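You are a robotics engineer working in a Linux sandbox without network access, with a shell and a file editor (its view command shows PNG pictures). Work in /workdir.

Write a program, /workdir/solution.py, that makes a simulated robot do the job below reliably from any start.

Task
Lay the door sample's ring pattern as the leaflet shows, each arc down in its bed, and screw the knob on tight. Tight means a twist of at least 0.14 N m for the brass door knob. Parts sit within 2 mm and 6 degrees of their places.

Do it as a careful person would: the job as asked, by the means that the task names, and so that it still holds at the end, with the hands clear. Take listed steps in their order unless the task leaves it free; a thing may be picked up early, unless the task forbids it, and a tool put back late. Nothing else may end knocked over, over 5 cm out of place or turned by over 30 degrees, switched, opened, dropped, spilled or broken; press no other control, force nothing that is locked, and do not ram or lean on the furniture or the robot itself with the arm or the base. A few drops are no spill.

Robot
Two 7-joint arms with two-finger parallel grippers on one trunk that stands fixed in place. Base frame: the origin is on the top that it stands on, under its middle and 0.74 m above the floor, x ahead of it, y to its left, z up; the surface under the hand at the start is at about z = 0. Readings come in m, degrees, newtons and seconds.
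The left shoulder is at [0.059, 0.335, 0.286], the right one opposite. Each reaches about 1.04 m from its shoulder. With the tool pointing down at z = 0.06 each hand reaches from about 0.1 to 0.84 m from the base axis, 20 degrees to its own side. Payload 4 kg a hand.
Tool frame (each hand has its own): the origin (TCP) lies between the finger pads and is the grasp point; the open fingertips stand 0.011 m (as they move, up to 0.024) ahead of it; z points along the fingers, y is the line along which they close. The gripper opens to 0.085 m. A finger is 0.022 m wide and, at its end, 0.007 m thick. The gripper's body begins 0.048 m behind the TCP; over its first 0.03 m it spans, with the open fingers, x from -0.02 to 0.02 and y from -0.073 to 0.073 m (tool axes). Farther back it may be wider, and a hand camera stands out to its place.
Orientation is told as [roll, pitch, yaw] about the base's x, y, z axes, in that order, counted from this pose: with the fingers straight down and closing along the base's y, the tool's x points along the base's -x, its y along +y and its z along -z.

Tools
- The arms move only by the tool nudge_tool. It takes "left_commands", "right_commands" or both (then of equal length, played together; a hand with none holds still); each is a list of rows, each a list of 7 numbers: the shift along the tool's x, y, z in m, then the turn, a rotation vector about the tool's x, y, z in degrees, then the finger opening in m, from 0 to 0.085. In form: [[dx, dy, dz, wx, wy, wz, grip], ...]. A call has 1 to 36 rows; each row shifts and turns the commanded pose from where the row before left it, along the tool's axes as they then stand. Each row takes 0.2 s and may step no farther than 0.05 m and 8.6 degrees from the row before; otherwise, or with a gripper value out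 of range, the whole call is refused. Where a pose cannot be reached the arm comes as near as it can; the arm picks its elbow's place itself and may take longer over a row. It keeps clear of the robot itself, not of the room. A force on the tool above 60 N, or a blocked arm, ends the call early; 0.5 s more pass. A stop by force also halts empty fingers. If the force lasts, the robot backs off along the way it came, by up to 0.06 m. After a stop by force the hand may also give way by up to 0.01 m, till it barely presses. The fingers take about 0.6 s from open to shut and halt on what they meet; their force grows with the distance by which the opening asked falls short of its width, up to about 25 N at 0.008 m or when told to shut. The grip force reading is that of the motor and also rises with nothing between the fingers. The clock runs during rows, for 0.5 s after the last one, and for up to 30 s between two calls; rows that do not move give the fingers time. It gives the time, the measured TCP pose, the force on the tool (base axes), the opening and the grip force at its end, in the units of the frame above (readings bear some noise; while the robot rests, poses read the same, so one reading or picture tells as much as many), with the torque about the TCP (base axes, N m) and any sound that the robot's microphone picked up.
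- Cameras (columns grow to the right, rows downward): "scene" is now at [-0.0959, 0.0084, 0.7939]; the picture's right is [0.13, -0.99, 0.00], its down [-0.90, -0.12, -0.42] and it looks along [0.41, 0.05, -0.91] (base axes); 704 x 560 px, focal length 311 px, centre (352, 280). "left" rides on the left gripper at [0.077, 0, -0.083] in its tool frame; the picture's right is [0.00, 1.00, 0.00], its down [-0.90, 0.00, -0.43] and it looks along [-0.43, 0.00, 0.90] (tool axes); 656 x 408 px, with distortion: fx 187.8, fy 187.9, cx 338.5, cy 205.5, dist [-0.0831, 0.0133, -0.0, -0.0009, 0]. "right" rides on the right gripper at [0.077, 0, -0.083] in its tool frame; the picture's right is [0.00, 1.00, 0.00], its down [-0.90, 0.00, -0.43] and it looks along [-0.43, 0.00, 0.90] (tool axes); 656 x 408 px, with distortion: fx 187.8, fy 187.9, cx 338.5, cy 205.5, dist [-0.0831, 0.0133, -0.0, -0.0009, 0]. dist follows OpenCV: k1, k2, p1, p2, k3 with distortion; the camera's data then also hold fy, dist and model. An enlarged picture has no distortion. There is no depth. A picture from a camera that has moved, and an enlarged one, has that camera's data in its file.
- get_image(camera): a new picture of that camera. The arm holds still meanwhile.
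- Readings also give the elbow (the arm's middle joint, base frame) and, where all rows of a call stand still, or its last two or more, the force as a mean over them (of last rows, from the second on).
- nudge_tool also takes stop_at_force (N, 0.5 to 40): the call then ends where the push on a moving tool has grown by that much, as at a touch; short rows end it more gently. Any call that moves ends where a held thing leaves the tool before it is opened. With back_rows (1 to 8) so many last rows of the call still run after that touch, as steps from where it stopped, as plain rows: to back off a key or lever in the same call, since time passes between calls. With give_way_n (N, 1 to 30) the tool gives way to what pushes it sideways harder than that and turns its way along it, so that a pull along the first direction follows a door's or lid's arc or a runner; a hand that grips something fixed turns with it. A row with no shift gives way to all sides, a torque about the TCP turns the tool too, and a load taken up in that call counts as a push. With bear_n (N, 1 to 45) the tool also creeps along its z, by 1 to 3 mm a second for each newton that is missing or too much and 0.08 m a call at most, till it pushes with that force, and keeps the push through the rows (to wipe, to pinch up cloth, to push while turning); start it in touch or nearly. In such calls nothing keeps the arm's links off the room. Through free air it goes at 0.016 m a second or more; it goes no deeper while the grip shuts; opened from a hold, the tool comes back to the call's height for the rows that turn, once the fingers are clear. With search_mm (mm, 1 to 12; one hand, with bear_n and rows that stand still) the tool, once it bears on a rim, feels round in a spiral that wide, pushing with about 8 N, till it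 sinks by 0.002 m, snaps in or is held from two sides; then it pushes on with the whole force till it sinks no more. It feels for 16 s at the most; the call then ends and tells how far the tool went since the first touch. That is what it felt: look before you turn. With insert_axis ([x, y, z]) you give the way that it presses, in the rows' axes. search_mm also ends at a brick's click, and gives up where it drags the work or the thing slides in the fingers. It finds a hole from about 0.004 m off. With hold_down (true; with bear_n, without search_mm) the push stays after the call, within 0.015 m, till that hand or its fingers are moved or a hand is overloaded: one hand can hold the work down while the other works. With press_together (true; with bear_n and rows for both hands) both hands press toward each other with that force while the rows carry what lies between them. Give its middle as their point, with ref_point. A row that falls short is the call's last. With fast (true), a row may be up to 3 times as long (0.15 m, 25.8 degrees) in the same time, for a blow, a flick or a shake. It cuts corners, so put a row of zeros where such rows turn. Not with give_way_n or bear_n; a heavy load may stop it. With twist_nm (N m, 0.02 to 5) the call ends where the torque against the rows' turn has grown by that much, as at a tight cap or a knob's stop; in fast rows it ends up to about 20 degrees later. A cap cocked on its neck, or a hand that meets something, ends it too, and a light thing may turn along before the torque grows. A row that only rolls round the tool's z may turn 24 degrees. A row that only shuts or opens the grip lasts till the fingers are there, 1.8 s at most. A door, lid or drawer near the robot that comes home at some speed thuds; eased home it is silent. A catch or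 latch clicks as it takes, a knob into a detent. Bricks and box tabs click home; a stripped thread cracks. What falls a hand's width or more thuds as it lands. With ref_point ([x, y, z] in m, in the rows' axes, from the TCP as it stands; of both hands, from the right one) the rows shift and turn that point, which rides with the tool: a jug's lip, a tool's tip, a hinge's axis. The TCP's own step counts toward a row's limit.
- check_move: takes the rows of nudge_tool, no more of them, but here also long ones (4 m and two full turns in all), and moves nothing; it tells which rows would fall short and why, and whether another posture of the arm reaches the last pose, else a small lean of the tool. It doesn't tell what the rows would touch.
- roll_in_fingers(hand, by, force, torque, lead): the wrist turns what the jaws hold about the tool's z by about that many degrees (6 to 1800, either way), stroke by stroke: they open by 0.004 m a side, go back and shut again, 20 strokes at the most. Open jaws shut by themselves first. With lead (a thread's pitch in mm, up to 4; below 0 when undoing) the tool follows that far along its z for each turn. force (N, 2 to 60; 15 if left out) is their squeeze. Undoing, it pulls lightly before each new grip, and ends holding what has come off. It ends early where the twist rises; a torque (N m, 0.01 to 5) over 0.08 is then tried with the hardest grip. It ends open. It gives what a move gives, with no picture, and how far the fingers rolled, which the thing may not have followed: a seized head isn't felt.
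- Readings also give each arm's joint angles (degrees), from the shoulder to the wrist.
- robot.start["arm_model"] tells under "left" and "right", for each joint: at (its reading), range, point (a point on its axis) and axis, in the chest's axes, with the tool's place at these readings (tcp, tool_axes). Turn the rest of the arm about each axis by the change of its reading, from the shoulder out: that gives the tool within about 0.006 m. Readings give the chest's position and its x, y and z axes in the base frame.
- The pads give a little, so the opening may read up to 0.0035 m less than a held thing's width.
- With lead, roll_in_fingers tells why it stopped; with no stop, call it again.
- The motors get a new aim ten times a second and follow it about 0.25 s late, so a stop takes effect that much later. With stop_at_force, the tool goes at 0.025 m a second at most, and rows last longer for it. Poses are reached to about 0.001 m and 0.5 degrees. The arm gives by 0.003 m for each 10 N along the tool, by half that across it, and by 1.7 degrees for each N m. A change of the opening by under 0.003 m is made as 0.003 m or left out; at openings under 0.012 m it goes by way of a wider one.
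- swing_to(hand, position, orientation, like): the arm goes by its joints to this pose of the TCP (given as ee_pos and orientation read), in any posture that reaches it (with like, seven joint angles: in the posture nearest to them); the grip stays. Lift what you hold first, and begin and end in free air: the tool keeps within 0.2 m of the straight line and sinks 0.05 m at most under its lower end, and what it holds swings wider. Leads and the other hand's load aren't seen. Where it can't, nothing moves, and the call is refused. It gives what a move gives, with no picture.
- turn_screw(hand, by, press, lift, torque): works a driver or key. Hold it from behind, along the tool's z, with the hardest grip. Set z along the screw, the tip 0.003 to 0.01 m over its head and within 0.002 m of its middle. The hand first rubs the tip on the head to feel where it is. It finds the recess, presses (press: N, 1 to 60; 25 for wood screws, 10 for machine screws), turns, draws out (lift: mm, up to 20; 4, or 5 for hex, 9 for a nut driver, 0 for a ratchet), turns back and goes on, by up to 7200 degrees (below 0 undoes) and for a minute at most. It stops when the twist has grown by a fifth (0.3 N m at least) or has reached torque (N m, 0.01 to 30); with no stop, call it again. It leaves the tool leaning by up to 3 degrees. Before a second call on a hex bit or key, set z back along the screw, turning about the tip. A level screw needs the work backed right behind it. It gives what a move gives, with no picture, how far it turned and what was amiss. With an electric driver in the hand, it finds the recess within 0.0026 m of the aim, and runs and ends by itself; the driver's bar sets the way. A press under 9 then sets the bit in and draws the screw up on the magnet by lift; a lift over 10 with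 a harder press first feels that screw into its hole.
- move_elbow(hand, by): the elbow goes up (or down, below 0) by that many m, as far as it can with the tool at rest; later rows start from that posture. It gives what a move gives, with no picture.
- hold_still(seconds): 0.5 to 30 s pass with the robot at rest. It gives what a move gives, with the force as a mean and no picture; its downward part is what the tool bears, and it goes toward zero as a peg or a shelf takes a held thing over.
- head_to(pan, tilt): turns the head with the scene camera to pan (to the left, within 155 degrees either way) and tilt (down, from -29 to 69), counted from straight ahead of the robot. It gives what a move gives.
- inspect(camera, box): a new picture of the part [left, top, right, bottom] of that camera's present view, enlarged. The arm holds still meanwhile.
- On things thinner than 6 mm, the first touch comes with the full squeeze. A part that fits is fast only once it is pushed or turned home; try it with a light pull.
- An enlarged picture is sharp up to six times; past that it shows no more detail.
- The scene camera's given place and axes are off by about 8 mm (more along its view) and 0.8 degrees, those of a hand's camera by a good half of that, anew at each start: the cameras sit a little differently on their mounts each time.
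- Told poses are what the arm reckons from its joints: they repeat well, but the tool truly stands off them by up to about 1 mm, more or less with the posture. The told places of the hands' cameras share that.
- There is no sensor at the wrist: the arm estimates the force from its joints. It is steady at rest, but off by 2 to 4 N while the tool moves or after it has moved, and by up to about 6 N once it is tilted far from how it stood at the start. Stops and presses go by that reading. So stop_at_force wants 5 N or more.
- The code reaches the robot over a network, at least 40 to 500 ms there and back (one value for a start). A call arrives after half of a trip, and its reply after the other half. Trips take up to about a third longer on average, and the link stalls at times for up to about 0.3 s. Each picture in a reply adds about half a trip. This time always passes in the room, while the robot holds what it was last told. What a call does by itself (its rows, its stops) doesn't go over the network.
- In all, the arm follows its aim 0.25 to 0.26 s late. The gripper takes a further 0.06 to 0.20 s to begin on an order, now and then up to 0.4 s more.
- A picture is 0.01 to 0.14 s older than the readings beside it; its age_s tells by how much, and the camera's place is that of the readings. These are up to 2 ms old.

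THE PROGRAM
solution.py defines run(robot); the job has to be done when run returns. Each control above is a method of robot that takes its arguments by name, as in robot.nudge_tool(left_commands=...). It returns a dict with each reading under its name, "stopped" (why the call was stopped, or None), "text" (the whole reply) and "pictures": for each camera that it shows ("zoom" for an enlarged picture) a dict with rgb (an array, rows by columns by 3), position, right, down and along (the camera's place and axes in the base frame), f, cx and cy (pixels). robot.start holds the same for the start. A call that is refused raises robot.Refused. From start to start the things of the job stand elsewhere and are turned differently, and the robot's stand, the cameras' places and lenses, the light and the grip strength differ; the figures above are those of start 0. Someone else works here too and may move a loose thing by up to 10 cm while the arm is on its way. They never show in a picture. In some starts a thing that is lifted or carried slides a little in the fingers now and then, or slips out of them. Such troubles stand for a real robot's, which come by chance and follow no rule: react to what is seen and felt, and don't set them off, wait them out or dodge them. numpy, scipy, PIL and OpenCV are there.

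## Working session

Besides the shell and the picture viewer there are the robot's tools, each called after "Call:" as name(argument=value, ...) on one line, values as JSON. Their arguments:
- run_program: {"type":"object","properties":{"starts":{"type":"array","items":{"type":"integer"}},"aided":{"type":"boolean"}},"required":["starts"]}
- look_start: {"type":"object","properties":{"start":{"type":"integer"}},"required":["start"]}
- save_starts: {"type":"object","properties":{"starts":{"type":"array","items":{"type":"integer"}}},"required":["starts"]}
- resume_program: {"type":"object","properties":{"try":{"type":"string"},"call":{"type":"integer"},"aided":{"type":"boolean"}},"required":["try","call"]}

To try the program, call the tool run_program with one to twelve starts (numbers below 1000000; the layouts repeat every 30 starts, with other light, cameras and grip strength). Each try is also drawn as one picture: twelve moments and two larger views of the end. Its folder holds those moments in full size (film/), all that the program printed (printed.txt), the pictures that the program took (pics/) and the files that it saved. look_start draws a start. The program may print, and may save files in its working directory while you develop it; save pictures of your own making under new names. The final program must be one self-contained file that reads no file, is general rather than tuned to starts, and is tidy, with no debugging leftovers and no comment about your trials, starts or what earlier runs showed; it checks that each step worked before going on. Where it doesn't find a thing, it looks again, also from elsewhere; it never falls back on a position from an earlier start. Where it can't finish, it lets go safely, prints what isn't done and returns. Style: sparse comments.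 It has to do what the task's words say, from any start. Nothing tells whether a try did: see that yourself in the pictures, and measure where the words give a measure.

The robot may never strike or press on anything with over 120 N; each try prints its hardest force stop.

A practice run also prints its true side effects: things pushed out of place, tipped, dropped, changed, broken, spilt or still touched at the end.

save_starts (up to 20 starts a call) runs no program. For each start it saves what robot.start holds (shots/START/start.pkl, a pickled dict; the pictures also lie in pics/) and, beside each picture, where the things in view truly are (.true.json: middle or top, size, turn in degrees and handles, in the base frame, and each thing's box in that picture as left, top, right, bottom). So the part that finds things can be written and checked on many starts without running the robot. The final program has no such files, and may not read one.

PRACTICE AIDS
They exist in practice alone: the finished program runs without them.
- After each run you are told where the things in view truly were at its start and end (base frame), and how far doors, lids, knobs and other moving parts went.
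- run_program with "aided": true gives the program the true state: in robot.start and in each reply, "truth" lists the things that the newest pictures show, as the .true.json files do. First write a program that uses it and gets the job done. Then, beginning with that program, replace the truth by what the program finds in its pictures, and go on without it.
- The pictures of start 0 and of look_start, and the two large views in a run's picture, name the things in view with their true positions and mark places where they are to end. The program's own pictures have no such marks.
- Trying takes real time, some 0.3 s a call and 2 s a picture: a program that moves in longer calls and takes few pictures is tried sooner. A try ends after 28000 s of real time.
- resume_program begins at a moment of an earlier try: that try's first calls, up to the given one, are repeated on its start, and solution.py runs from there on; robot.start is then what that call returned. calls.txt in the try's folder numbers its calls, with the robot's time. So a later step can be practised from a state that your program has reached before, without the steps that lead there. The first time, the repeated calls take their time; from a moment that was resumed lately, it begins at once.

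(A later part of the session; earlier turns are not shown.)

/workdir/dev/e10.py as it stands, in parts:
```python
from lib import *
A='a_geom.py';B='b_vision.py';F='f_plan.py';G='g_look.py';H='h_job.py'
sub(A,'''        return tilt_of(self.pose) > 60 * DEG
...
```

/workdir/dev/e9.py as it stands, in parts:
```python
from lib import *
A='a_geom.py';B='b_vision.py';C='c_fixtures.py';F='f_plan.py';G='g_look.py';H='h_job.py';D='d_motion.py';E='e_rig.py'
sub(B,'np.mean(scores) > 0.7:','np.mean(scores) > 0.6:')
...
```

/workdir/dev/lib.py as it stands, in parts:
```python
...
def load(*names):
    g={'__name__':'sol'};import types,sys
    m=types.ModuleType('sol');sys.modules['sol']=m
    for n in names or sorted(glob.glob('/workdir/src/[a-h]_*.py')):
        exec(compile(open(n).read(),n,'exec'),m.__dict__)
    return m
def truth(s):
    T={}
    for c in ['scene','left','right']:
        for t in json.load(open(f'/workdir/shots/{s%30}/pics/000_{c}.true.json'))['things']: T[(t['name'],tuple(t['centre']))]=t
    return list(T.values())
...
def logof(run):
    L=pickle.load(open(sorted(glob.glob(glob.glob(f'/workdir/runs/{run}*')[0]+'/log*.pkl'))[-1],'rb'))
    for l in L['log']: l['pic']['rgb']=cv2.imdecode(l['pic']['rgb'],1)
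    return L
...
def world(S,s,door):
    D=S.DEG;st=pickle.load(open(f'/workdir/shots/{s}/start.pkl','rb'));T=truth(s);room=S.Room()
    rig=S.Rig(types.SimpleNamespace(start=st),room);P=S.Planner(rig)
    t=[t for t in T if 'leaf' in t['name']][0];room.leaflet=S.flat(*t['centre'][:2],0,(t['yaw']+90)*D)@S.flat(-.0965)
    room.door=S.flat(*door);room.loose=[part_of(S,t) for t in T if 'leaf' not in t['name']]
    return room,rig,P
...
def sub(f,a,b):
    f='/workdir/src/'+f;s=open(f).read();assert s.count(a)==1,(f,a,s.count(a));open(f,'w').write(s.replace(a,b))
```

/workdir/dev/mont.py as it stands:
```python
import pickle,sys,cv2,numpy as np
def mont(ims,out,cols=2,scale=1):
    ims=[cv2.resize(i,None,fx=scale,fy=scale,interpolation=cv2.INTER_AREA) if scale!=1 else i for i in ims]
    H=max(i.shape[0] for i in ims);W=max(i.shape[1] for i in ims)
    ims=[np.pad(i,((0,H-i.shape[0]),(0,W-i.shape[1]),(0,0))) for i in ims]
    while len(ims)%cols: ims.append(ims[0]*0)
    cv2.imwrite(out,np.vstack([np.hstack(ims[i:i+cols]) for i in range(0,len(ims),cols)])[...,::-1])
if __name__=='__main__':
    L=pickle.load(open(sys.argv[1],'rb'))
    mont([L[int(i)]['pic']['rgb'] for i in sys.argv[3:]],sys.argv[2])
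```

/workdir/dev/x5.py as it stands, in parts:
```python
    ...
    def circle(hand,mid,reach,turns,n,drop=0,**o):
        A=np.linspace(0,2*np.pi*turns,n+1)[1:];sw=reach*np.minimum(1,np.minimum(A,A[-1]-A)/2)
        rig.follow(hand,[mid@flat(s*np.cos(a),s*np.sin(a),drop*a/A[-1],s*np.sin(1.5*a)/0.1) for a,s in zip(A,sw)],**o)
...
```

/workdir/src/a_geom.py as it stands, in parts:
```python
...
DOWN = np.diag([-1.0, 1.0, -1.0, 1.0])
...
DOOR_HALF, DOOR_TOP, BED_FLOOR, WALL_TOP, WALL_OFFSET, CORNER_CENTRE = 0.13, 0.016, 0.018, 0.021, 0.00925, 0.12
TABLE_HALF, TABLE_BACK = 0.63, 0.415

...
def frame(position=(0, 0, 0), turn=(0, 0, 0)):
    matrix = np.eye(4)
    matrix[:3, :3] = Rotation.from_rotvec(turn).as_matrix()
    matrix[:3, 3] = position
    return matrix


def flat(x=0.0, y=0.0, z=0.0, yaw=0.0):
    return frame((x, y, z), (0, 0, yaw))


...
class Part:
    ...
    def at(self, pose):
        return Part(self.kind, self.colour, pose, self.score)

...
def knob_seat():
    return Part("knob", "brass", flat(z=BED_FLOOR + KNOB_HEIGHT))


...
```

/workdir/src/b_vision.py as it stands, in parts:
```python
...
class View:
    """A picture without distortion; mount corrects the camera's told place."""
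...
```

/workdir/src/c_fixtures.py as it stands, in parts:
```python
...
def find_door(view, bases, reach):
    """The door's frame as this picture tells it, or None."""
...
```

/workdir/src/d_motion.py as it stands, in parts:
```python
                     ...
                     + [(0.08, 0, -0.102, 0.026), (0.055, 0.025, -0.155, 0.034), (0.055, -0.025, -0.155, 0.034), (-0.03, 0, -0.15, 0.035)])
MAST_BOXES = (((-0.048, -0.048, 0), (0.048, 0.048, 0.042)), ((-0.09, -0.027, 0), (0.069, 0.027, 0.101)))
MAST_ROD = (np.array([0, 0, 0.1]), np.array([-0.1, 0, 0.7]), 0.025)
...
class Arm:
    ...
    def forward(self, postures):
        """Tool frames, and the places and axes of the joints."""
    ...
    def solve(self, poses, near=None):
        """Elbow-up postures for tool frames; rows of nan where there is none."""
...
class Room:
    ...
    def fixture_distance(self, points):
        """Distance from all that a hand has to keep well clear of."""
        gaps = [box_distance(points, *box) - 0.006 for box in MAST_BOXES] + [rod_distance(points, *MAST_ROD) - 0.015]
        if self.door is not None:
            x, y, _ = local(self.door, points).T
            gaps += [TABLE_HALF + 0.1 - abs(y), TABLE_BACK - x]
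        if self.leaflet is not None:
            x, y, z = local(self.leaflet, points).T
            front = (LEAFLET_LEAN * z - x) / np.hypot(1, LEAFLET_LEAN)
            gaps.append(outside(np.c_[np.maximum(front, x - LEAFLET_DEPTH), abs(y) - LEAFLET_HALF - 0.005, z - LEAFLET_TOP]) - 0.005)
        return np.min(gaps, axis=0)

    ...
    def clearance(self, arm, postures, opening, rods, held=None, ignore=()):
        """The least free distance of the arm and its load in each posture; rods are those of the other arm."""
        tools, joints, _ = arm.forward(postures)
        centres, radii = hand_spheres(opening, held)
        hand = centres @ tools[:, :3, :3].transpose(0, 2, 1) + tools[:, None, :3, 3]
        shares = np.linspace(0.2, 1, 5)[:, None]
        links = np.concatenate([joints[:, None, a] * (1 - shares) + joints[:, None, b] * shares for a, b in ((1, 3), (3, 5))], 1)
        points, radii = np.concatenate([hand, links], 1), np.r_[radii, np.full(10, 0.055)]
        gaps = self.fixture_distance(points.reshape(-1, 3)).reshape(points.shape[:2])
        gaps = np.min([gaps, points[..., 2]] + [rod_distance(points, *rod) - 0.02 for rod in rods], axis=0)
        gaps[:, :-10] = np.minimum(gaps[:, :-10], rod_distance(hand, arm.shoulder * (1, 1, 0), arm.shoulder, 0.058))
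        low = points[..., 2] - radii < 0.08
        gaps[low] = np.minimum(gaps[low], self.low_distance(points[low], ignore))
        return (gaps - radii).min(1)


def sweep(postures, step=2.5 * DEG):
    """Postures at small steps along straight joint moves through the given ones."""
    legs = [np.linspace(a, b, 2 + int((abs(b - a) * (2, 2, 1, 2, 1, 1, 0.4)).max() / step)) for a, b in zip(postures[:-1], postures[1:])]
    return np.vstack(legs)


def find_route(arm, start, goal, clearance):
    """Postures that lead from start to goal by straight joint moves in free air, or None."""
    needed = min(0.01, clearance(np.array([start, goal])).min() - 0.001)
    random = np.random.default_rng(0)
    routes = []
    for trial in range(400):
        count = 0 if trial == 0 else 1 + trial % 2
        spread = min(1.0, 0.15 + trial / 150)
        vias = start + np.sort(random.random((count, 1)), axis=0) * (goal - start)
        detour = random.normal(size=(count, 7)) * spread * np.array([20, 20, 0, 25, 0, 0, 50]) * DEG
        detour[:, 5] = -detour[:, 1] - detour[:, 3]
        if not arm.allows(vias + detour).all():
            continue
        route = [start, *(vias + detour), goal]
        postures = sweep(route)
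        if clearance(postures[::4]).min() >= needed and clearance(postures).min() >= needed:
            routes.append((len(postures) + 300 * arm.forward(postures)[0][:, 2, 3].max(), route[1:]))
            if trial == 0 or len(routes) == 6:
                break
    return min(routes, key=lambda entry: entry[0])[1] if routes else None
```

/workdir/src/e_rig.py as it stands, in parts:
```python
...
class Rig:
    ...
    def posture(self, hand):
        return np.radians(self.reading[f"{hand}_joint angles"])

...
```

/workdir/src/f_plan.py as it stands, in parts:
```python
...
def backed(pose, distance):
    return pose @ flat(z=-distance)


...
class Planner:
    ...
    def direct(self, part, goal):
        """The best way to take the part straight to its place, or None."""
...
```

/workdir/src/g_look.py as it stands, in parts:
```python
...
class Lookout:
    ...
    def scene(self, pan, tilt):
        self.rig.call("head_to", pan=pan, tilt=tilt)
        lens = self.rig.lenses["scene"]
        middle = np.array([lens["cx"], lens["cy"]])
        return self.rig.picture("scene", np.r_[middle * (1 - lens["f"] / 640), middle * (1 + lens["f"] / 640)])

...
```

```bash
cd /workdir; ls shots | paste -sd' '; cat > dev/t45.py <<'E'
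import sys;sys.path.insert(0,'/workdir/dev')
from lib import *
np.set_printoptions(precision=3,suppress=True,linewidth=170)
S=load();L=logof('025_start31');G=L['log'];D=S.DEG
for i,nxt in((132,133),(138,139)):
    room,rig,P=world(S,1,(.36,.1,0,0));l=G[i];room.door=L['door'];room.leaflet=L['leaflet']
    room.laid=[S.Part(*p) for p in l['laid']];room.loose=[S.Part(*p) for p in G[nxt]['loose']]
    rig.reading=dict(rig.reading,**l['r'])
    goal=S.knob_seat().at(room.door@S.knob_seat().pose);k=room.loose[0];w=P.direct(k,goal);print(w.hand,w.cost)
    pose=S.backed(k.pose@w.hold,S.LOOK_BACK);arm=rig.arms['right'];q=arm.solve(pose)[0];print(q/D,pose[:3,3])
    rig.opening['right']=w.opening
    route=S.find_route(arm,rig.posture('right'),q,lambda p:rig.clearance('right',p));print(np.array(route)/D)
    sw=S.sweep([rig.posture('right')]+route);t,j,_=arm.forward(sw);c=rig.clearance('right',sw)
    for a in range(0,len(sw),6): print((sw[a]/D).round(),'elb',j[a,3],'wr',j[a,5],'tcp',t[a,:3,3],round(c[a],3))
E
python dev/t45.py
```

```text
0 1 10 11 12 13 14 15 16 17 18 19 2 3 4 5 6 7 8 9
right 0.6681983343909799
[ -35.168   65.055    0.     127.562  -62.138   64.86  -164.73 ] [ 0.332 -0.217  0.057]
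[[  12.135   37.046    1.152  107.862  -21.179   60.061 -150.122]
 [ -35.168   65.055    0.     127.562  -62.138   64.86  -164.73 ]]
[  33.   31.    2.  106.   -2.   43. -136.] elb [ 0.244 -0.216  0.646] wr [ 0.425 -0.101  0.416] tcp [ 0.424 -0.099  0.106] 0.085
[  26.   33.    2.  107.   -9.   49. -141.] elb [ 0.27  -0.235  0.638] wr [ 0.453 -0.148  0.397] tcp [ 0.399 -0.139  0.093] 0.05
[  18.   35.    1.  107.  -15.   55. -146.] elb [ 0.292 -0.259  0.629] wr [ 0.474 -0.199  0.379] tcp [ 0.372 -0.163  0.089] 0.047
[  12.   37.    1.  108.  -21.   60. -150.] elb [ 0.309 -0.282  0.621] wr [ 0.486 -0.243  0.364] tcp [ 0.354 -0.174  0.093] 0.06
[   5.   41.    1.  111.  -28.   61. -152.] elb [ 0.338 -0.313  0.601] wr [ 0.483 -0.299  0.322] tcp [ 0.333 -0.186  0.076] 0.042
[  -3.   46.    1.  114.  -34.   62. -155.] elb [ 0.362 -0.35   0.579] wr [ 0.469 -0.353  0.283] tcp [ 0.317 -0.193  0.066] 0.032
[ -10.   50.    1.  117.  -41.   62. -157.] elb [ 0.378 -0.393  0.554] wr [ 0.446 -0.402  0.247] tcp [ 0.309 -0.196  0.061] 0.028
[ -18.   55.    0.  120.  -47.   63. -159.] elb [ 0.386 -0.44   0.529] wr [ 0.413 -0.444  0.215] tcp [ 0.309 -0.198  0.058] 0.029
[ -25.   59.    0.  123.  -54.   64. -162.] elb [ 0.385 -0.489  0.501] wr [ 0.374 -0.478  0.187] tcp [ 0.315 -0.203  0.058] 0.032
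[ -33.   64.    0.  127.  -60.   65. -164.] elb [ 0.374 -0.538  0.473] wr [ 0.331 -0.503  0.163] tcp [ 0.327 -0.212  0.057] 0.036
right 1.521703155023646
[ -35.554   65.831    0.     127.586  -62.333   65.031 -160.924] [ 0.331 -0.217  0.055]
[[ -35.554   65.831    0.     127.586  -62.333   65.031 -160.924]]
[ 18.  19.   0. 129.  -1.  32.  28.] elb [ 0.191 -0.292  0.684] wr [ 0.347 -0.235  0.417] tcp [ 0.346 -0.233  0.107] 0.086
[ 11.  25.   0. 129.  -9.  36.   2.] elb [ 0.238 -0.301  0.666] wr [ 0.37  -0.269  0.383] tcp [ 0.31  -0.252  0.08 ] 0.055
[  4.  32.   0. 129. -17.  41. -24.] elb [ 0.281 -0.321  0.644] wr [ 0.385 -0.309  0.347] tcp [ 0.278 -0.255  0.062] 0.037
[ -4.  38.   0. 129. -26.  45. -50.] elb [ 0.319 -0.352  0.617] wr [ 0.392 -0.351  0.311] tcp [ 0.255 -0.246  0.054] 0.021
[-11.  44.   0. 128. -34.  50. -75.] elb [ 0.348 -0.392  0.586] wr [ 0.388 -0.393  0.274] tcp [ 0.248 -0.23   0.052] 0.015
[ -18.   51.    0.  128.  -43.   54. -101.] elb [ 0.368 -0.438  0.551] wr [ 0.375 -0.434  0.237] tcp [ 0.257 -0.214  0.054] 0.017
[ -26.   57.    0.  128.  -51.   59. -127.] elb [ 0.377 -0.489  0.513] wr [ 0.354 -0.471  0.2  ] tcp [ 0.282 -0.206  0.056] 0.021
[ -33.   64.    0.  128.  -60.   64. -152.] elb [ 0.373 -0.54   0.472] wr [ 0.325 -0.501  0.164] tcp [ 0.317 -0.211  0.056] 0.031
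```

```bash
cd /workdir; cp solution.py dev/last_build.py; cat > solution.py <<'E'
def run(robot):
    s=robot.start
    print(s['text'][:400])
    for k in ('right_ee_pos','right_joint angles','right_elbow'): print(k,s[k])
    robot.head_to(pan=-70,tilt=35)
    robot.get_image(camera='scene')
    robot.head_to(pan=-45,tilt=45)
    robot.get_image(camera='scene')
E
```

```text
(no output)
```

Call:
resume_program(try="025_start31", call=412, aided=true)

```text
start 31: the program ran to its end; ended at 761 s after 4 calls; force stops 0; side effects: none; picture: runs/026_start31/film.png
truly, at the start (base frame, m): cream inner arc middle [0.238, -0.235, 0.007], turned 145.0 degrees; teal inner arc middle [0.143, 0.022, 0.007], turned -3.0 degrees; gold middle arc middle [0.364, -0.135, 0.007], turned 82.0 degrees; cream middle arc middle [0.234, -0.137, 0.007], turned 33.0 degrees; gold middle arc middle [0.31, -0.379, 0.007], turned -21.0 degrees; cream middle arc middle [0.491, -0.216, 0.007], turned -151.0 degrees; teal outer arc middle [0.084, 0.187, 0.007], turned -139.0 degrees; gold outer arc middle [0.397, 0.347, 0.007], turned -81.0 degrees; teal outer arc middle [0.476, 0.354, 0.007], turned -92.0 degrees; gold outer arc middle [0.312, 0.442, 0.007], turned 101.0 degrees; cream corner arc middle [0.222, 0.314, 0.007], turned 160.0 degrees; cream corner arc middle [0.534, 0.543, 0.007], turned -48.0 degrees; cream corner arc middle [0.528, 0.346, 0.007], turned -82.0 degrees; cream corner arc middle [0.424, 0.518, 0.007], turned -55.0 degrees; brass door knob middle [0.186, -0.342, 0.019], turned 8.0 degrees; door sample leaflet middle [0.659, 0.1, 0.133], turned -90.0 degrees
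truly, at the end (base frame, m): cream inner arc middle [0.382, 0.101, 0.025], turned -89.0 degrees; teal inner arc middle [0.339, 0.1, 0.025], turned 90.0 degrees; gold middle arc middle [0.401, 0.141, 0.025], turned -45.0 degrees; cream middle arc middle [0.401, 0.059, 0.025], turned -135.0 degrees; gold middle arc middle [0.319, 0.059, 0.025], turned 135.0 degrees; cream middle arc middle [0.319, 0.141, 0.025], turned 45.0 degrees; teal outer arc middle [0.422, 0.161, 0.025], turned -45.0 degrees; gold outer arc middle [0.421, 0.039, 0.025], turned -135.0 degrees; teal outer arc middle [0.299, 0.039, 0.025], turned 135.0 degrees; gold outer arc middle [0.299, 0.162, 0.025], turned 45.0 degrees; cream corner arc middle [0.259, 0.201, 0.025], turned -136.0 degrees; cream corner arc middle [0.461, -0.001, 0.025], turned 45.0 degrees; cream corner arc middle [0.461, 0.202, 0.025], turned 135.0 degrees; cream corner arc middle [0.259, -0.001, 0.025], turned -45.0 degrees; brass door knob middle [0.338, -0.098, 0.014], turned -151.0 degrees; door sample leaflet middle [0.659, 0.1, 0.133], turned -90.0 degrees
t: 757.9
left_ee_pos: [0.4892, 0.3289, 0.7414]
left_orientation: [-0.1, 65.0, 179.9]
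left_wrist_force: [-1.3, -1.8, 0.1]
left_moment: [0.23, -0.35, 0.29]
left_gripper_width: 0.0
left_finger_force: 35.6
left_joint angles: [0.2, -15.0, 0.1, 70.1, 0.1, 59.9, 0.0]
left_elbow: [-0.049, 0.3359, 0.692]
right_ee_pos: [0.3301, -0.2111, 0.0587]
right_orientation: [13.5, 69.9, -75.9]
right_wrist_force: [-1.2
right_ee_pos [0.3301, -0.2111, 0.0587]
right_joint angles [-29.6, 63.9, 4.3, 126.9, -62.6, 68.6, -163.1]
right_elbow [0.3861, -0.5211, 0.4711]
```

```bash
cd /workdir; cp dev/last_build.py solution.py; ls runs/026_start31/pics | tail; python - <<'E'
import glob,cv2,numpy as np
f=sorted(glob.glob('/workdir/runs/026_start31/pics/*scene.png'))[-2:]
cv2.imwrite('/workdir/v/a.png',np.hstack([cv2.imread(x) for x in f]));print(f)
for x in f: print(open(x[:-4]+'.json').read()[:600])
E
```

```text
461_scene.json
461_scene.png
463_scene.json
463_scene.png
['/workdir/runs/026_start31/pics/461_scene.png', '/workdir/runs/026_start31/pics/463_scene.png']
{"position": [-0.1269, -0.0908, 0.8377], "right": [-0.9396, -0.3422, 0.0], "down": [-0.1963, 0.539, -0.8191], "along": [0.2803, -0.7696, -0.5737], "f": 362.4, "cx": 352.0, "cy": 280.0, "age_s": 0.037}
{"position": [-0.0972, -0.0627, 0.8215], "right": [-0.7069, -0.7073, 0.0], "down": [-0.4998, 0.4995, -0.7076], "along": [0.5005, -0.5002, -0.7066], "f": 362.4, "cx": 352.0, "cy": 280.0, "age_s": 0.046}
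```

View /workdir/v/a.png

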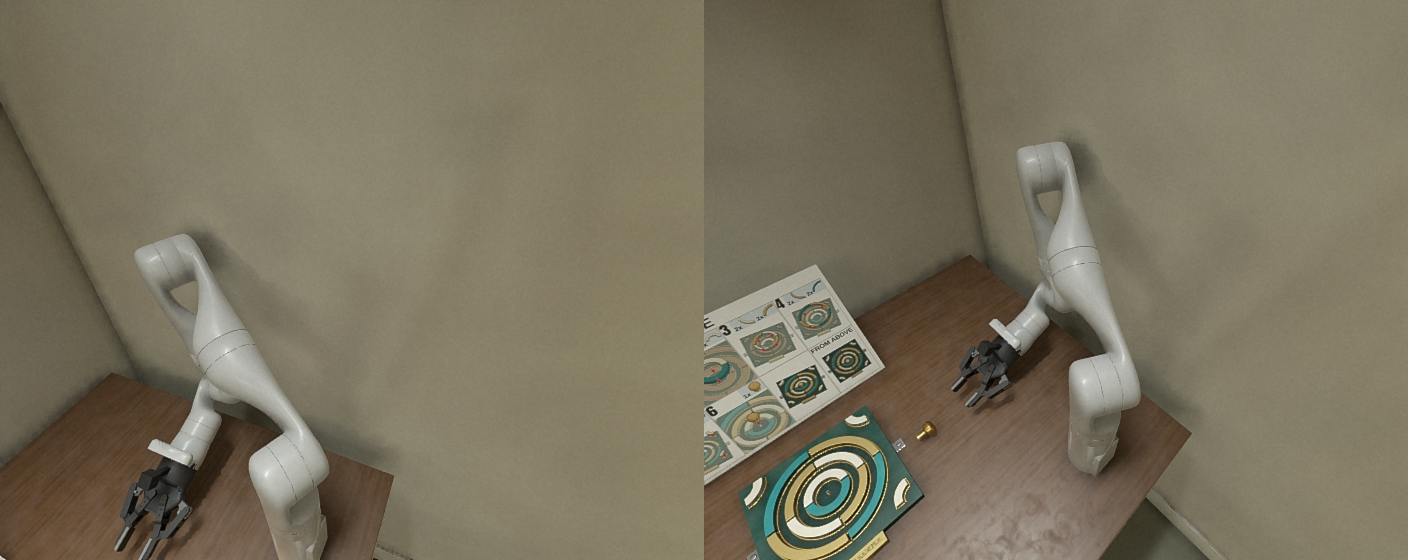

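```bash
cd /workdir; cat > dev/t46.py <<'E'
import sys;sys.path.insert(0,'/workdir/dev')
from lib import *
def ground(j,px,z):
    r=np.array(j['right'])*(px[0]-j['cx'])/j['f']+np.array(j['down'])*(px[1]-j['cy'])/j['f']+j['along'];p=np.array(j['position']);return (p+r*(z-p[2])/r[2]).round(3)
j=json.load(open('runs/026_start31/pics/463_scene.json'))
print('table corners',ground(j,(487,432),0),ground(j,(268,255),0))
im=cv2.imread('runs/026_start31/pics/463_scene.png');a=cv2.resize(im[440:560,400:580],None,fx=4,fy=4,interpolation=cv2.INTER_CUBIC)
# top views at floor height for several starts
out=[]
for s in range(0,20):
    j=json.load(open(f'shots/{s}/pics/000_scene.json'));im=cv2.imread(f'shots/{s}/pics/000_scene.png')
    out.append(cv2.resize(im,(352,280)))
cv2.imwrite('v/b.png',np.vstack([np.hstack(out[i:i+5]) for i in range(0,20,5)]));cv2.imwrite('v/a.png',a)
E
python dev/t46.py; cat dev/room.py | head -30
```

```text
table corners [-0.075 -0.516  0.   ] [ 0.776 -0.526  0.   ]
import pickle,numpy as np,cv2
from mont import mont
def proj(p,X):
    R=np.array([p['right'],p['down'],p['along']]).T;x=(X-p['position'])@R
    return x[...,:2]/np.maximum(x[...,2:],1e-3)*p['f']+[p['cx']-.5,p['cy']-.5]
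ims=[]
for s in (5,2):
    p=pickle.load(open(f'../shots/{s}/start.pkl','rb'))['pictures']['scene']
    for z in (0,-.74):
        Y,X=np.meshgrid(np.arange(1.2,-1.4,-.004),np.arange(1.4,-.8,-.004))
        uv=proj(p,np.stack([X,Y,X*0+z],-1)).astype(np.float32)
        im=cv2.remap(p['rgb'],uv[...,0],uv[...,1],cv2.INTER_CUBIC)
        for v in np.arange(-1.2,1.3,.2):
            j=int(round((1.2-v)/.004));im[::4,min(j,649)]=255;cv2.putText(im,'%.1f'%v,(j,10),0,.35,(255,255,0))
            i=int(round((1.4-v)/.004))
            if i<im.shape[0]: im[i,::4]=255;cv2.putText(im,'%.1f'%v,(0,i),0,.35,(255,255,0))
        ims.append(im)
mont(ims,'../v/a.png')
for s in range(20):
    p=pickle.load(open(f'../shots/{s}/start.pkl','rb'))['pictures']['scene'];print(s,list(p),p['position'])
```

View /workdir/v/b.png

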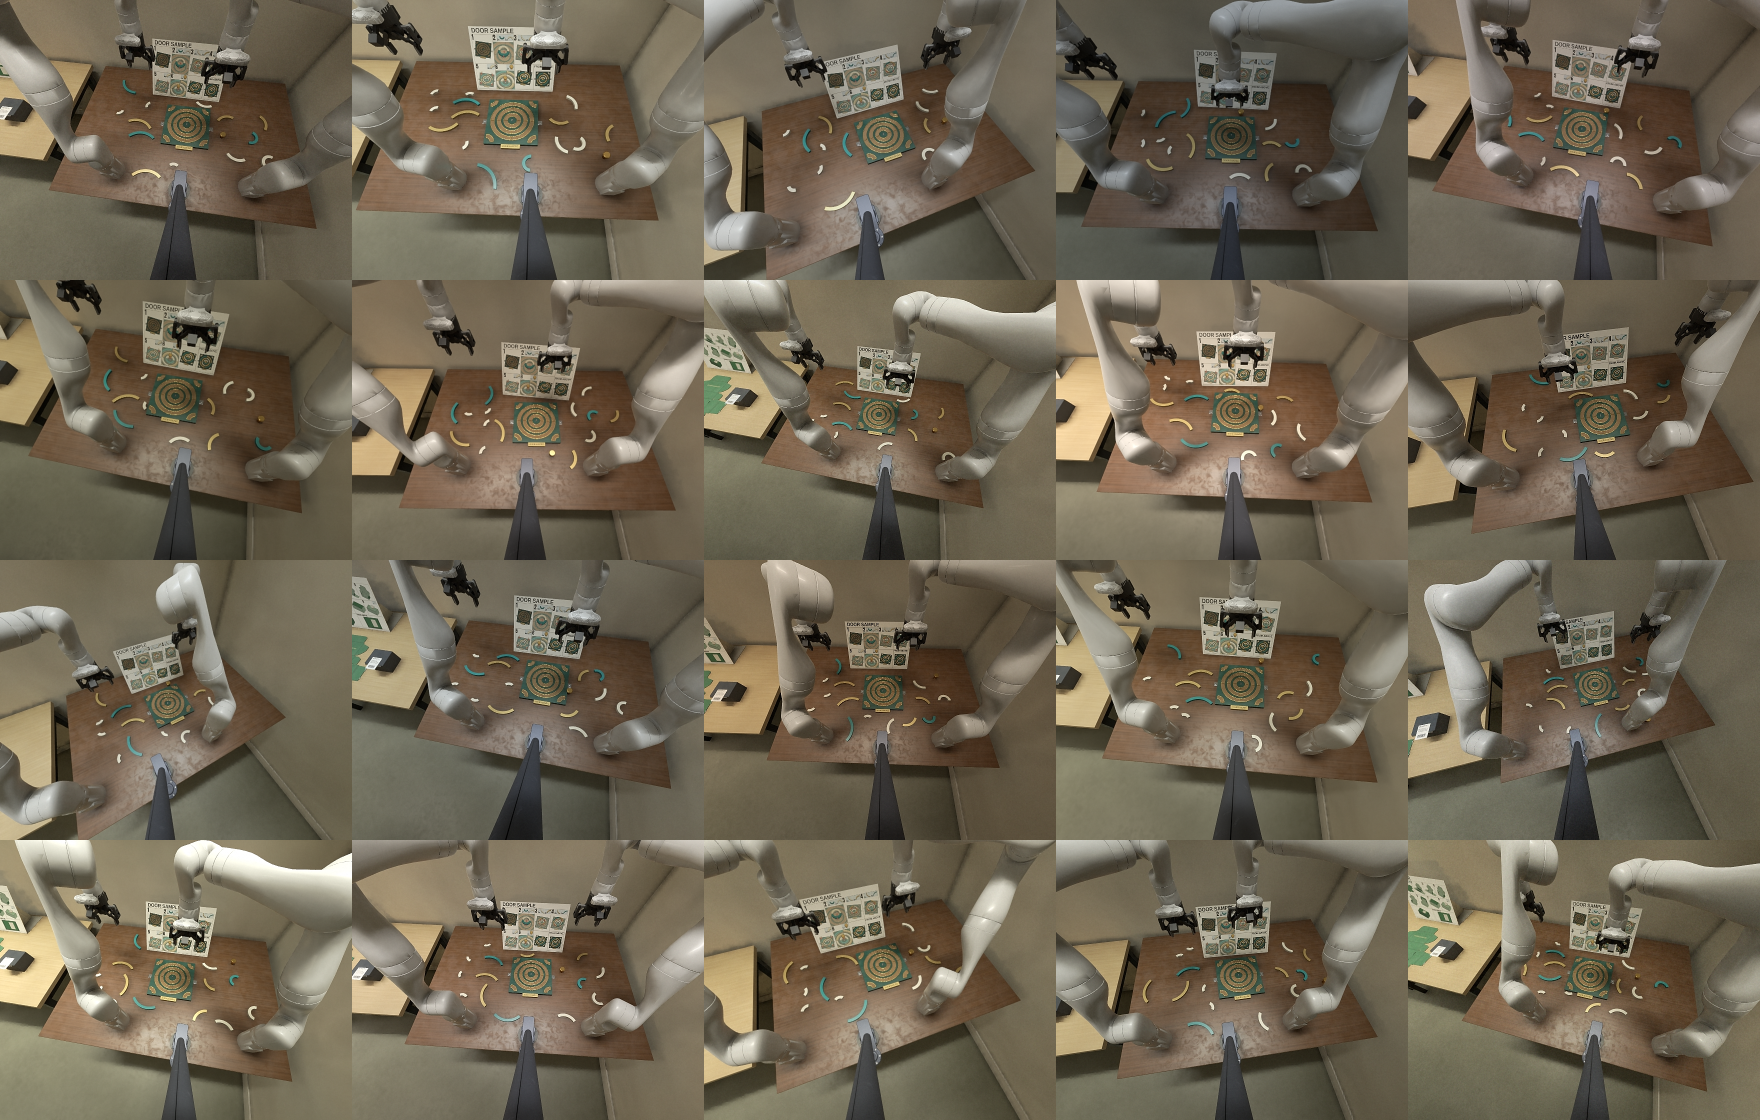

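View /workdir/v/a.png

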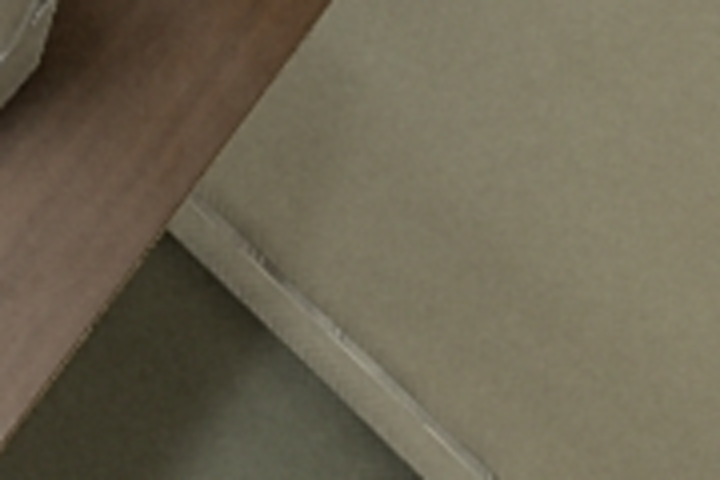

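```bash
cd /workdir; cat > dev/t47.py <<'E'
import sys;sys.path.insert(0,'/workdir/dev')
from lib import *
S=load();D=S.DEG
def ground(j,px,z):
    r=np.array(j['right'])*(px[0]-j['cx'])/j['f']+np.array(j['down'])*(px[1]-j['cy'])/j['f']+j['along'];p=np.array(j['position']);return (p+r*(z-p[2])/r[2]).round(3)
j=json.load(open('runs/026_start31/pics/463_scene.json'))
print('skirting foot',ground(j,(442.5,498.3),-.74),ground(j,(506.3,559.5),-.74))
room,rig,P=world(S,1,(.36,.1,0,0));arm=rig.arms['right'];q=np.radians([-29.6, 63.9, 4.3, 126.9, -62.6, 68.6, -163.1])
t,p,a=arm.forward(q);print(p[0].round(3),a[0,3].round(2))
ims=[]
for n in ('461','463'):
    j=json.load(open(f'runs/026_start31/pics/{n}_scene.json'));im=cv2.imread(f'runs/026_start31/pics/{n}_scene.png');im=cv2.resize(im,None,fx=2,fy=2)
    R=np.array([j['right'],j['down'],j['along']]).T
    def pr(X): x=(X-j['position'])@R;return (x[:2]/x[2]*j['f']+[j['cx'],j['cy']])*2,x[2]
    for k,r in((1,.055),(3,.055),(3,.09),(5,.055)):
        u,z=pr(p[0,k]);cv2.circle(im,tuple(u.astype(int).tolist()),int(2*r/z*j['f']),(0,0,255),1)
    for k in (1,3,5):
        u,_=pr(p[0,k]-.07*a[0,k]);w,_=pr(p[0,k]+.07*a[0,k]);cv2.line(im,tuple(u.astype(int).tolist()),tuple(w.astype(int).tolist()),(255,0,0),1)
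    ims.append(im[200:1120,150:750] if n=='461' else im[200:1120,450:1050])
cv2.imwrite('v/a.png',np.hstack(ims))
E
python dev/t47.py
```

```text
skirting foot [-0.066 -0.581 -0.74 ] [-0.329 -0.582 -0.74 ]
[[ 0.06  -0.33   0.157]
 [ 0.057 -0.335  0.286]
 [ 0.219 -0.433  0.378]
 [ 0.386 -0.521  0.47 ]
 [ 0.349 -0.507  0.266]
 [ 0.329 -0.503  0.162]
 [ 0.33  -0.345  0.106]] [ 0.52  0.85 -0.07]
```

View /workdir/v/a.png

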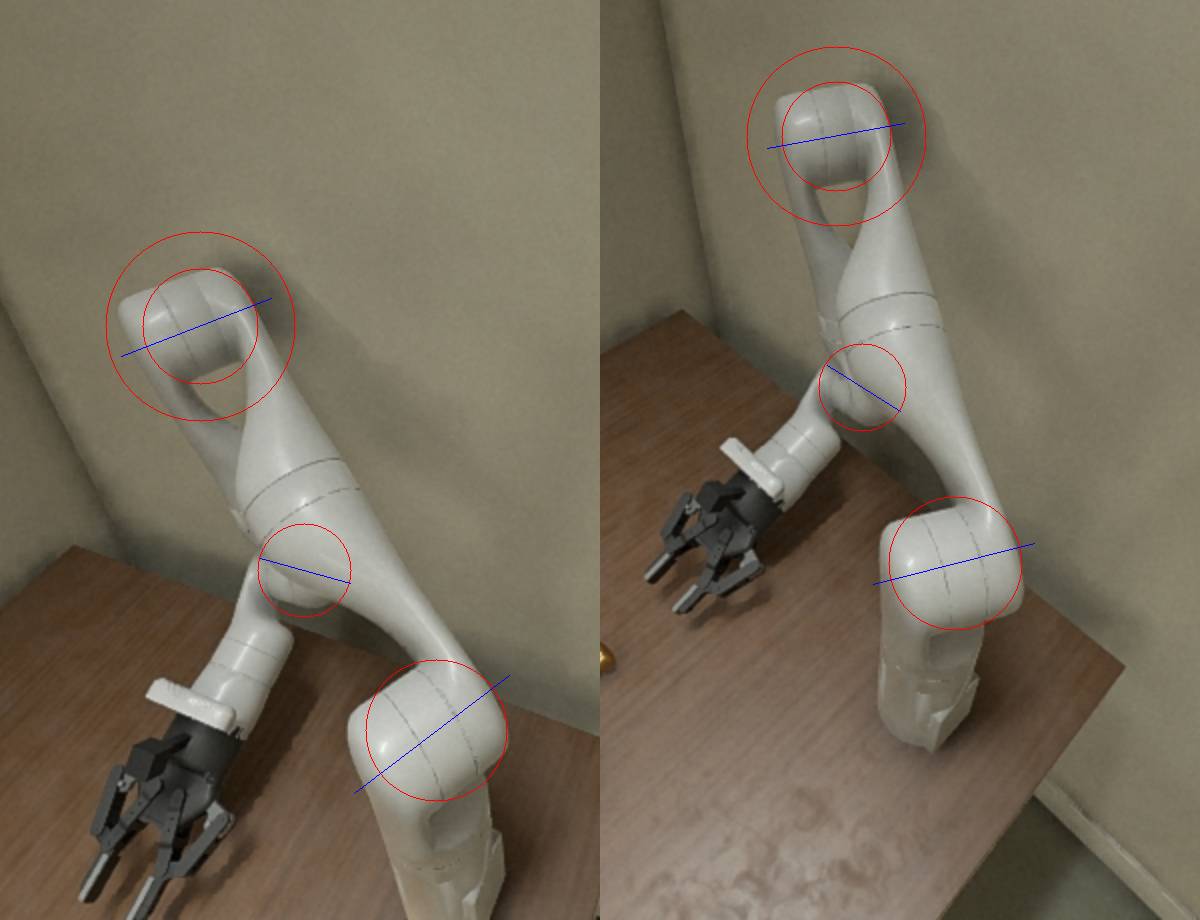

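```bash
cd /workdir; cat > dev/t48.py <<'E'
import sys;sys.path.insert(0,'/workdir/dev')
from lib import *
S=load();D=S.DEG
def proj(p,X):
    R=np.array([p['right'],p['down'],p['along']]).T;x=(X-p['position'])@R
    return x[...,:2]/np.maximum(x[...,2:],1e-3)*p['f']+[p['cx']-.5,p['cy']-.5]
ims=[]
for s in range(20):
    p=pickle.load(open(f'shots/{s}/start.pkl','rb'))['pictures']['scene']
    v=S.View('scene',p,np.eye(4));door=S.find_door(v,[S.flat(.35,0,z,y*D) for y in range(-45,45,5) for z in(-.02,0,.02)],.33)
    dy=door[1,3] if door is not None else [t for t in truth(s) if 'leaf' in t['name']][0]['centre'][1]
    Y,X=np.meshgrid(np.arange(-.5,-.9,-.002),np.arange(0,-.6,-.003))
    uv=proj(p,np.stack([X,Y+dy,X*0-.74],-1)).astype(np.float32);im=cv2.remap(p['rgb'],uv[...,0],uv[...,1],cv2.INTER_CUBIC)
    im=np.clip(im*1.4,0,255).astype(np.uint8)
    for y in(-.625,-.685,-.75): im[::5,int((-.5-y)/.002)]=(255,0,0)
    cv2.putText(im,'%d y%.2f'%(s,dy),(2,195),0,.45,(255,255,0));ims.append(im[...,::-1])
cv2.imwrite('v/a.png',np.vstack([np.hstack(ims[i:i+7]+[ims[0]*0]*(7-len(ims[i:i+7]))) for i in range(0,20,7)]))
E
python dev/t48.py
```

```text
(no output)
```

View /workdir/v/a.png

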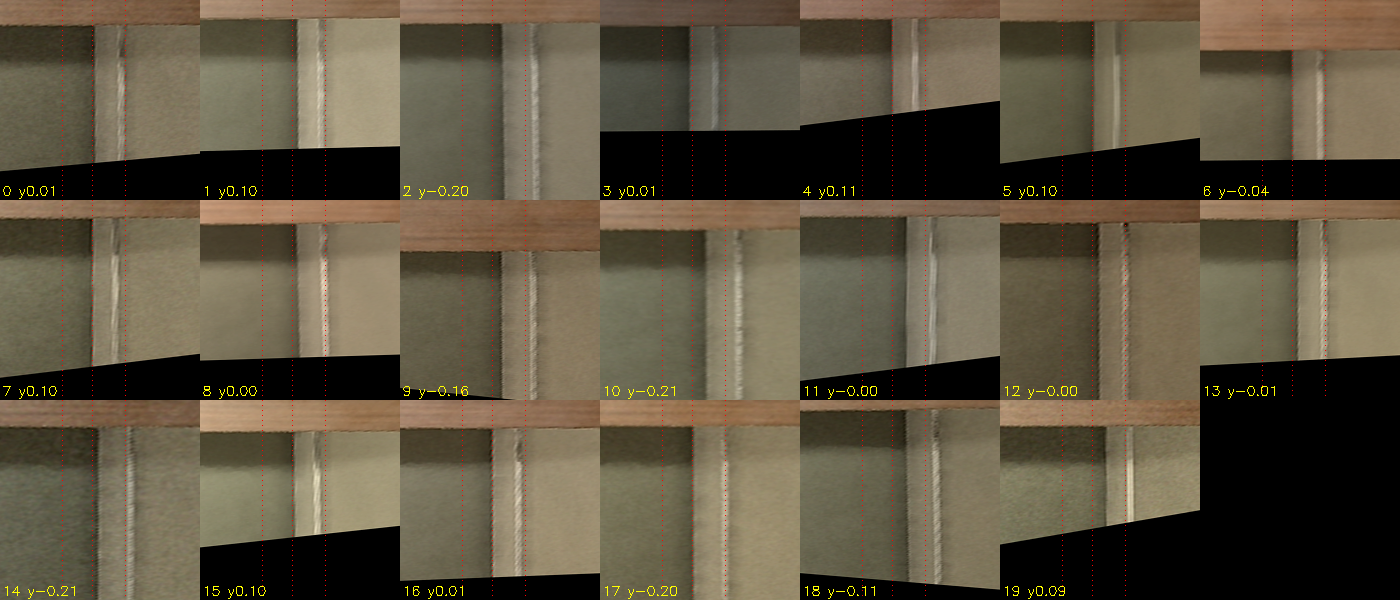

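```bash
cd /workdir; cp -r src src_bak4; cat > dev/e11.py <<'E'
import sys;sys.path.insert(0,'/workdir/dev')
from lib import *
sub('a_geom.py','TABLE_HALF, TABLE_BACK = 0.63, 0.415','TABLE_HALF, TABLE_BACK, ROOM_HALF = 0.63, 0.415, 0.67')
sub('d_motion.py','gaps += [TABLE_HALF + 0.1 - abs(y), TABLE_BACK - x]','gaps += [ROOM_HALF - abs(y), TABLE_BACK - x]')
sub('d_motion.py','np.r_[radii, np.full(10, 0.055)]','np.r_[radii, LINK_RADII]')
sub('d_motion.py','MAST_BOXES = (((','# Radii of five spheres along the upper arm and five along the forearm.\nLINK_RADII = (0.06, 0.055, 0.055, 0.065, 0.08, 0.07, 0.055, 0.055, 0.06, 0.065)\nMAST_BOXES = (((')
sub('d_motion.py','''    needed = min(0.01, clearance(np.array([start, goal])).min() - 0.001)
''','''    at_start, at_goal = clearance(np.array([start, goal]))
    if at_goal < 0:
        return None
    needed = min(0.01, at_start - 0.001, at_goal - 0.001)
''')
E
python dev/e11.py; cat > dev/t49.py <<'E'
import sys;sys.path.insert(0,'/workdir/dev')
from lib import *
np.set_printoptions(precision=3,suppress=True,linewidth=170)
S=load();D=S.DEG
for s,dy in((1,.1),(0,0),(2,-.2)):
    room,rig,P=world(S,s,(.36,dy,0,0))
    for hand,side in zip(S.HANDS,(1,-1)):
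        qs=np.array([S.REST]+[S.OVERLOOK+np.radians([side*sw,l,0,-l,0,0,0]) for sw,l in((0,0),(30,15),(-15,30),(55,5))])
        print(dy,hand,rig.clearance(hand,qs,other_posture=S.OVERLOOK),rig.arms[hand].forward(qs)[0][:,1,3])
for s in range(20):
    dy=[t for t in truth(s) if 'leaf' in t['name']][0]['centre'][1]
    room,rig,P=world(S,s,(.36,round(dy,1),0,0));print(s,round(dy,2),[rig.clearance(h,rig.posture(h)).round(3)[0] for h in S.HANDS],end='; ')
E
python dev/t49.py
```

```text
0.1 left [0.219 0.226 0.25  0.187 0.192] [0.329 0.329 0.163 0.443 0.117]
0.1 right [ 0.155  0.155 -0.008  0.182 -0.064] [-0.329 -0.329 -0.495 -0.215 -0.541]
0 left [0.219 0.226 0.249 0.152 0.192] [0.329 0.329 0.163 0.443 0.117]
0 right [0.219 0.226 0.092 0.188 0.035] [-0.329 -0.329 -0.495 -0.215 -0.541]
-0.2 left [ 0.055  0.055  0.074 -0.048  0.027] [0.329 0.329 0.163 0.443 0.117]
-0.2 right [0.219 0.226 0.255 0.188 0.211] [-0.328 -0.329 -0.495 -0.215 -0.541]
0 0.03 [np.float64(0.173), np.float64(0.171)]; 1 0.1 [np.float64(0.221), np.float64(0.191)]; 2 -0.2 [np.float64(0.091), np.float64(0.249)]; 3 -0.01 [np.float64(0.089), np.float64(0.229)]; 4 0.11 [np.float64(0.18), np.float64(0.187)]; 5 0.12 [np.float64(0.094), np.float64(0.149)]; 6 -0.06 [np.float64(0.05), np.float64(0.129)]; 7 0.1 [np.float64(0.171), np.float64(0.198)]; 8 0.01 [np.float64(0.077), np.float64(0.132)]; 9 -0.14 [np.float64(0.194), np.float64(0.129)]; 10 -0.22 [np.float64(0.081), np.float64(0.15)]; 11 0.03 [np.float64(0.168), np.float64(0.223)]; 12 0.04 [np.float64(0.165), np.float64(0.22)]; 13 0.04 [np.float64(0.117), np.float64(0.177)]; 14 -0.2 [np.float64(0.101), np.float64(0.232)]; 15 0.11 [np.float64(0.095), np.float64(0.15)]; 16 0.0 [np.float64(0.249), np.float64(0.157)]; 17 -0.08 [np.float64(0.173), np.float64(0.163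)]; 18 -0.12 [np.float64(0.082), np.float64(0.082)]; 19 0.09 [np.float64(0.059), np.float64(0.114)]; 
```

```bash
cd /workdir; cat > dev/t50.py <<'E'
import sys;sys.path.insert(0,'/workdir/dev')
from lib import *
np.set_printoptions(precision=3,suppress=True,linewidth=170)
S=load();D=S.DEG
room,rig,P=world(S,0,(.36,0,0,0))
for h in S.HANDS: print(h,rig.arms[h].axes.round(2).tolist(),(rig.arms[h].limits/D).round().tolist())
rng=np.random.default_rng(0);n=3000
for h,side in zip(S.HANDS,(1,-1)):
    rng=np.random.default_rng(0)
    poses=np.array([S.flat(rng.uniform(.05,.7),side*rng.uniform(-.3,.7),.03,side*rng.uniform(0,6.3))@S.DOWN@S.frame(turn=(0,rng.choice([0,0,.5,-.5,.9,-.9]),0)) for _ in range(n)])
    q=rig.arms[h].solve(poses);ok=np.isfinite(q).all(1);print(h,ok.mean(),'odd',(q[ok,1]<-20*D).mean(),(q[ok,3]<0).mean(),(q[ok,5]<0).mean())
E
python dev/t50.py
```

```text
left [[0.0, 0.0, -1.0], [-0.27, 0.96, 0.0], [0.38, 0.11, 0.92], [0.35, 0.9, -0.25], [0.87, -0.41, -0.26], [0.43, 0.9, 0.0], [0.0, 0.0, -1.0]] [[-175.0, 175.0], [-126.0, 126.0], [-175.0, 175.0], [2.0, 145.0], [-175.0, 175.0], [-117.0, 117.0], [-175.0, 175.0]]
right [[0.0, 0.0, 1.0], [-0.35, 0.94, 0.0], [-0.17, -0.06, -0.98], [-0.65, 0.76, 0.06], [-0.75, -0.65, 0.15], [-0.66, 0.76, -0.0], [-0.0, 0.0, 1.0]] [[-175.0, 175.0], [-126.0, 126.0], [-175.0, 175.0], [2.0, 145.0], [-175.0, 175.0], [-117.0, 117.0], [-175.0, 175.0]]
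left 0.574 odd 0.0 0.0 0.10627177700348432
right 0.626 odd 0.0 0.0 0.019701810436634718
```

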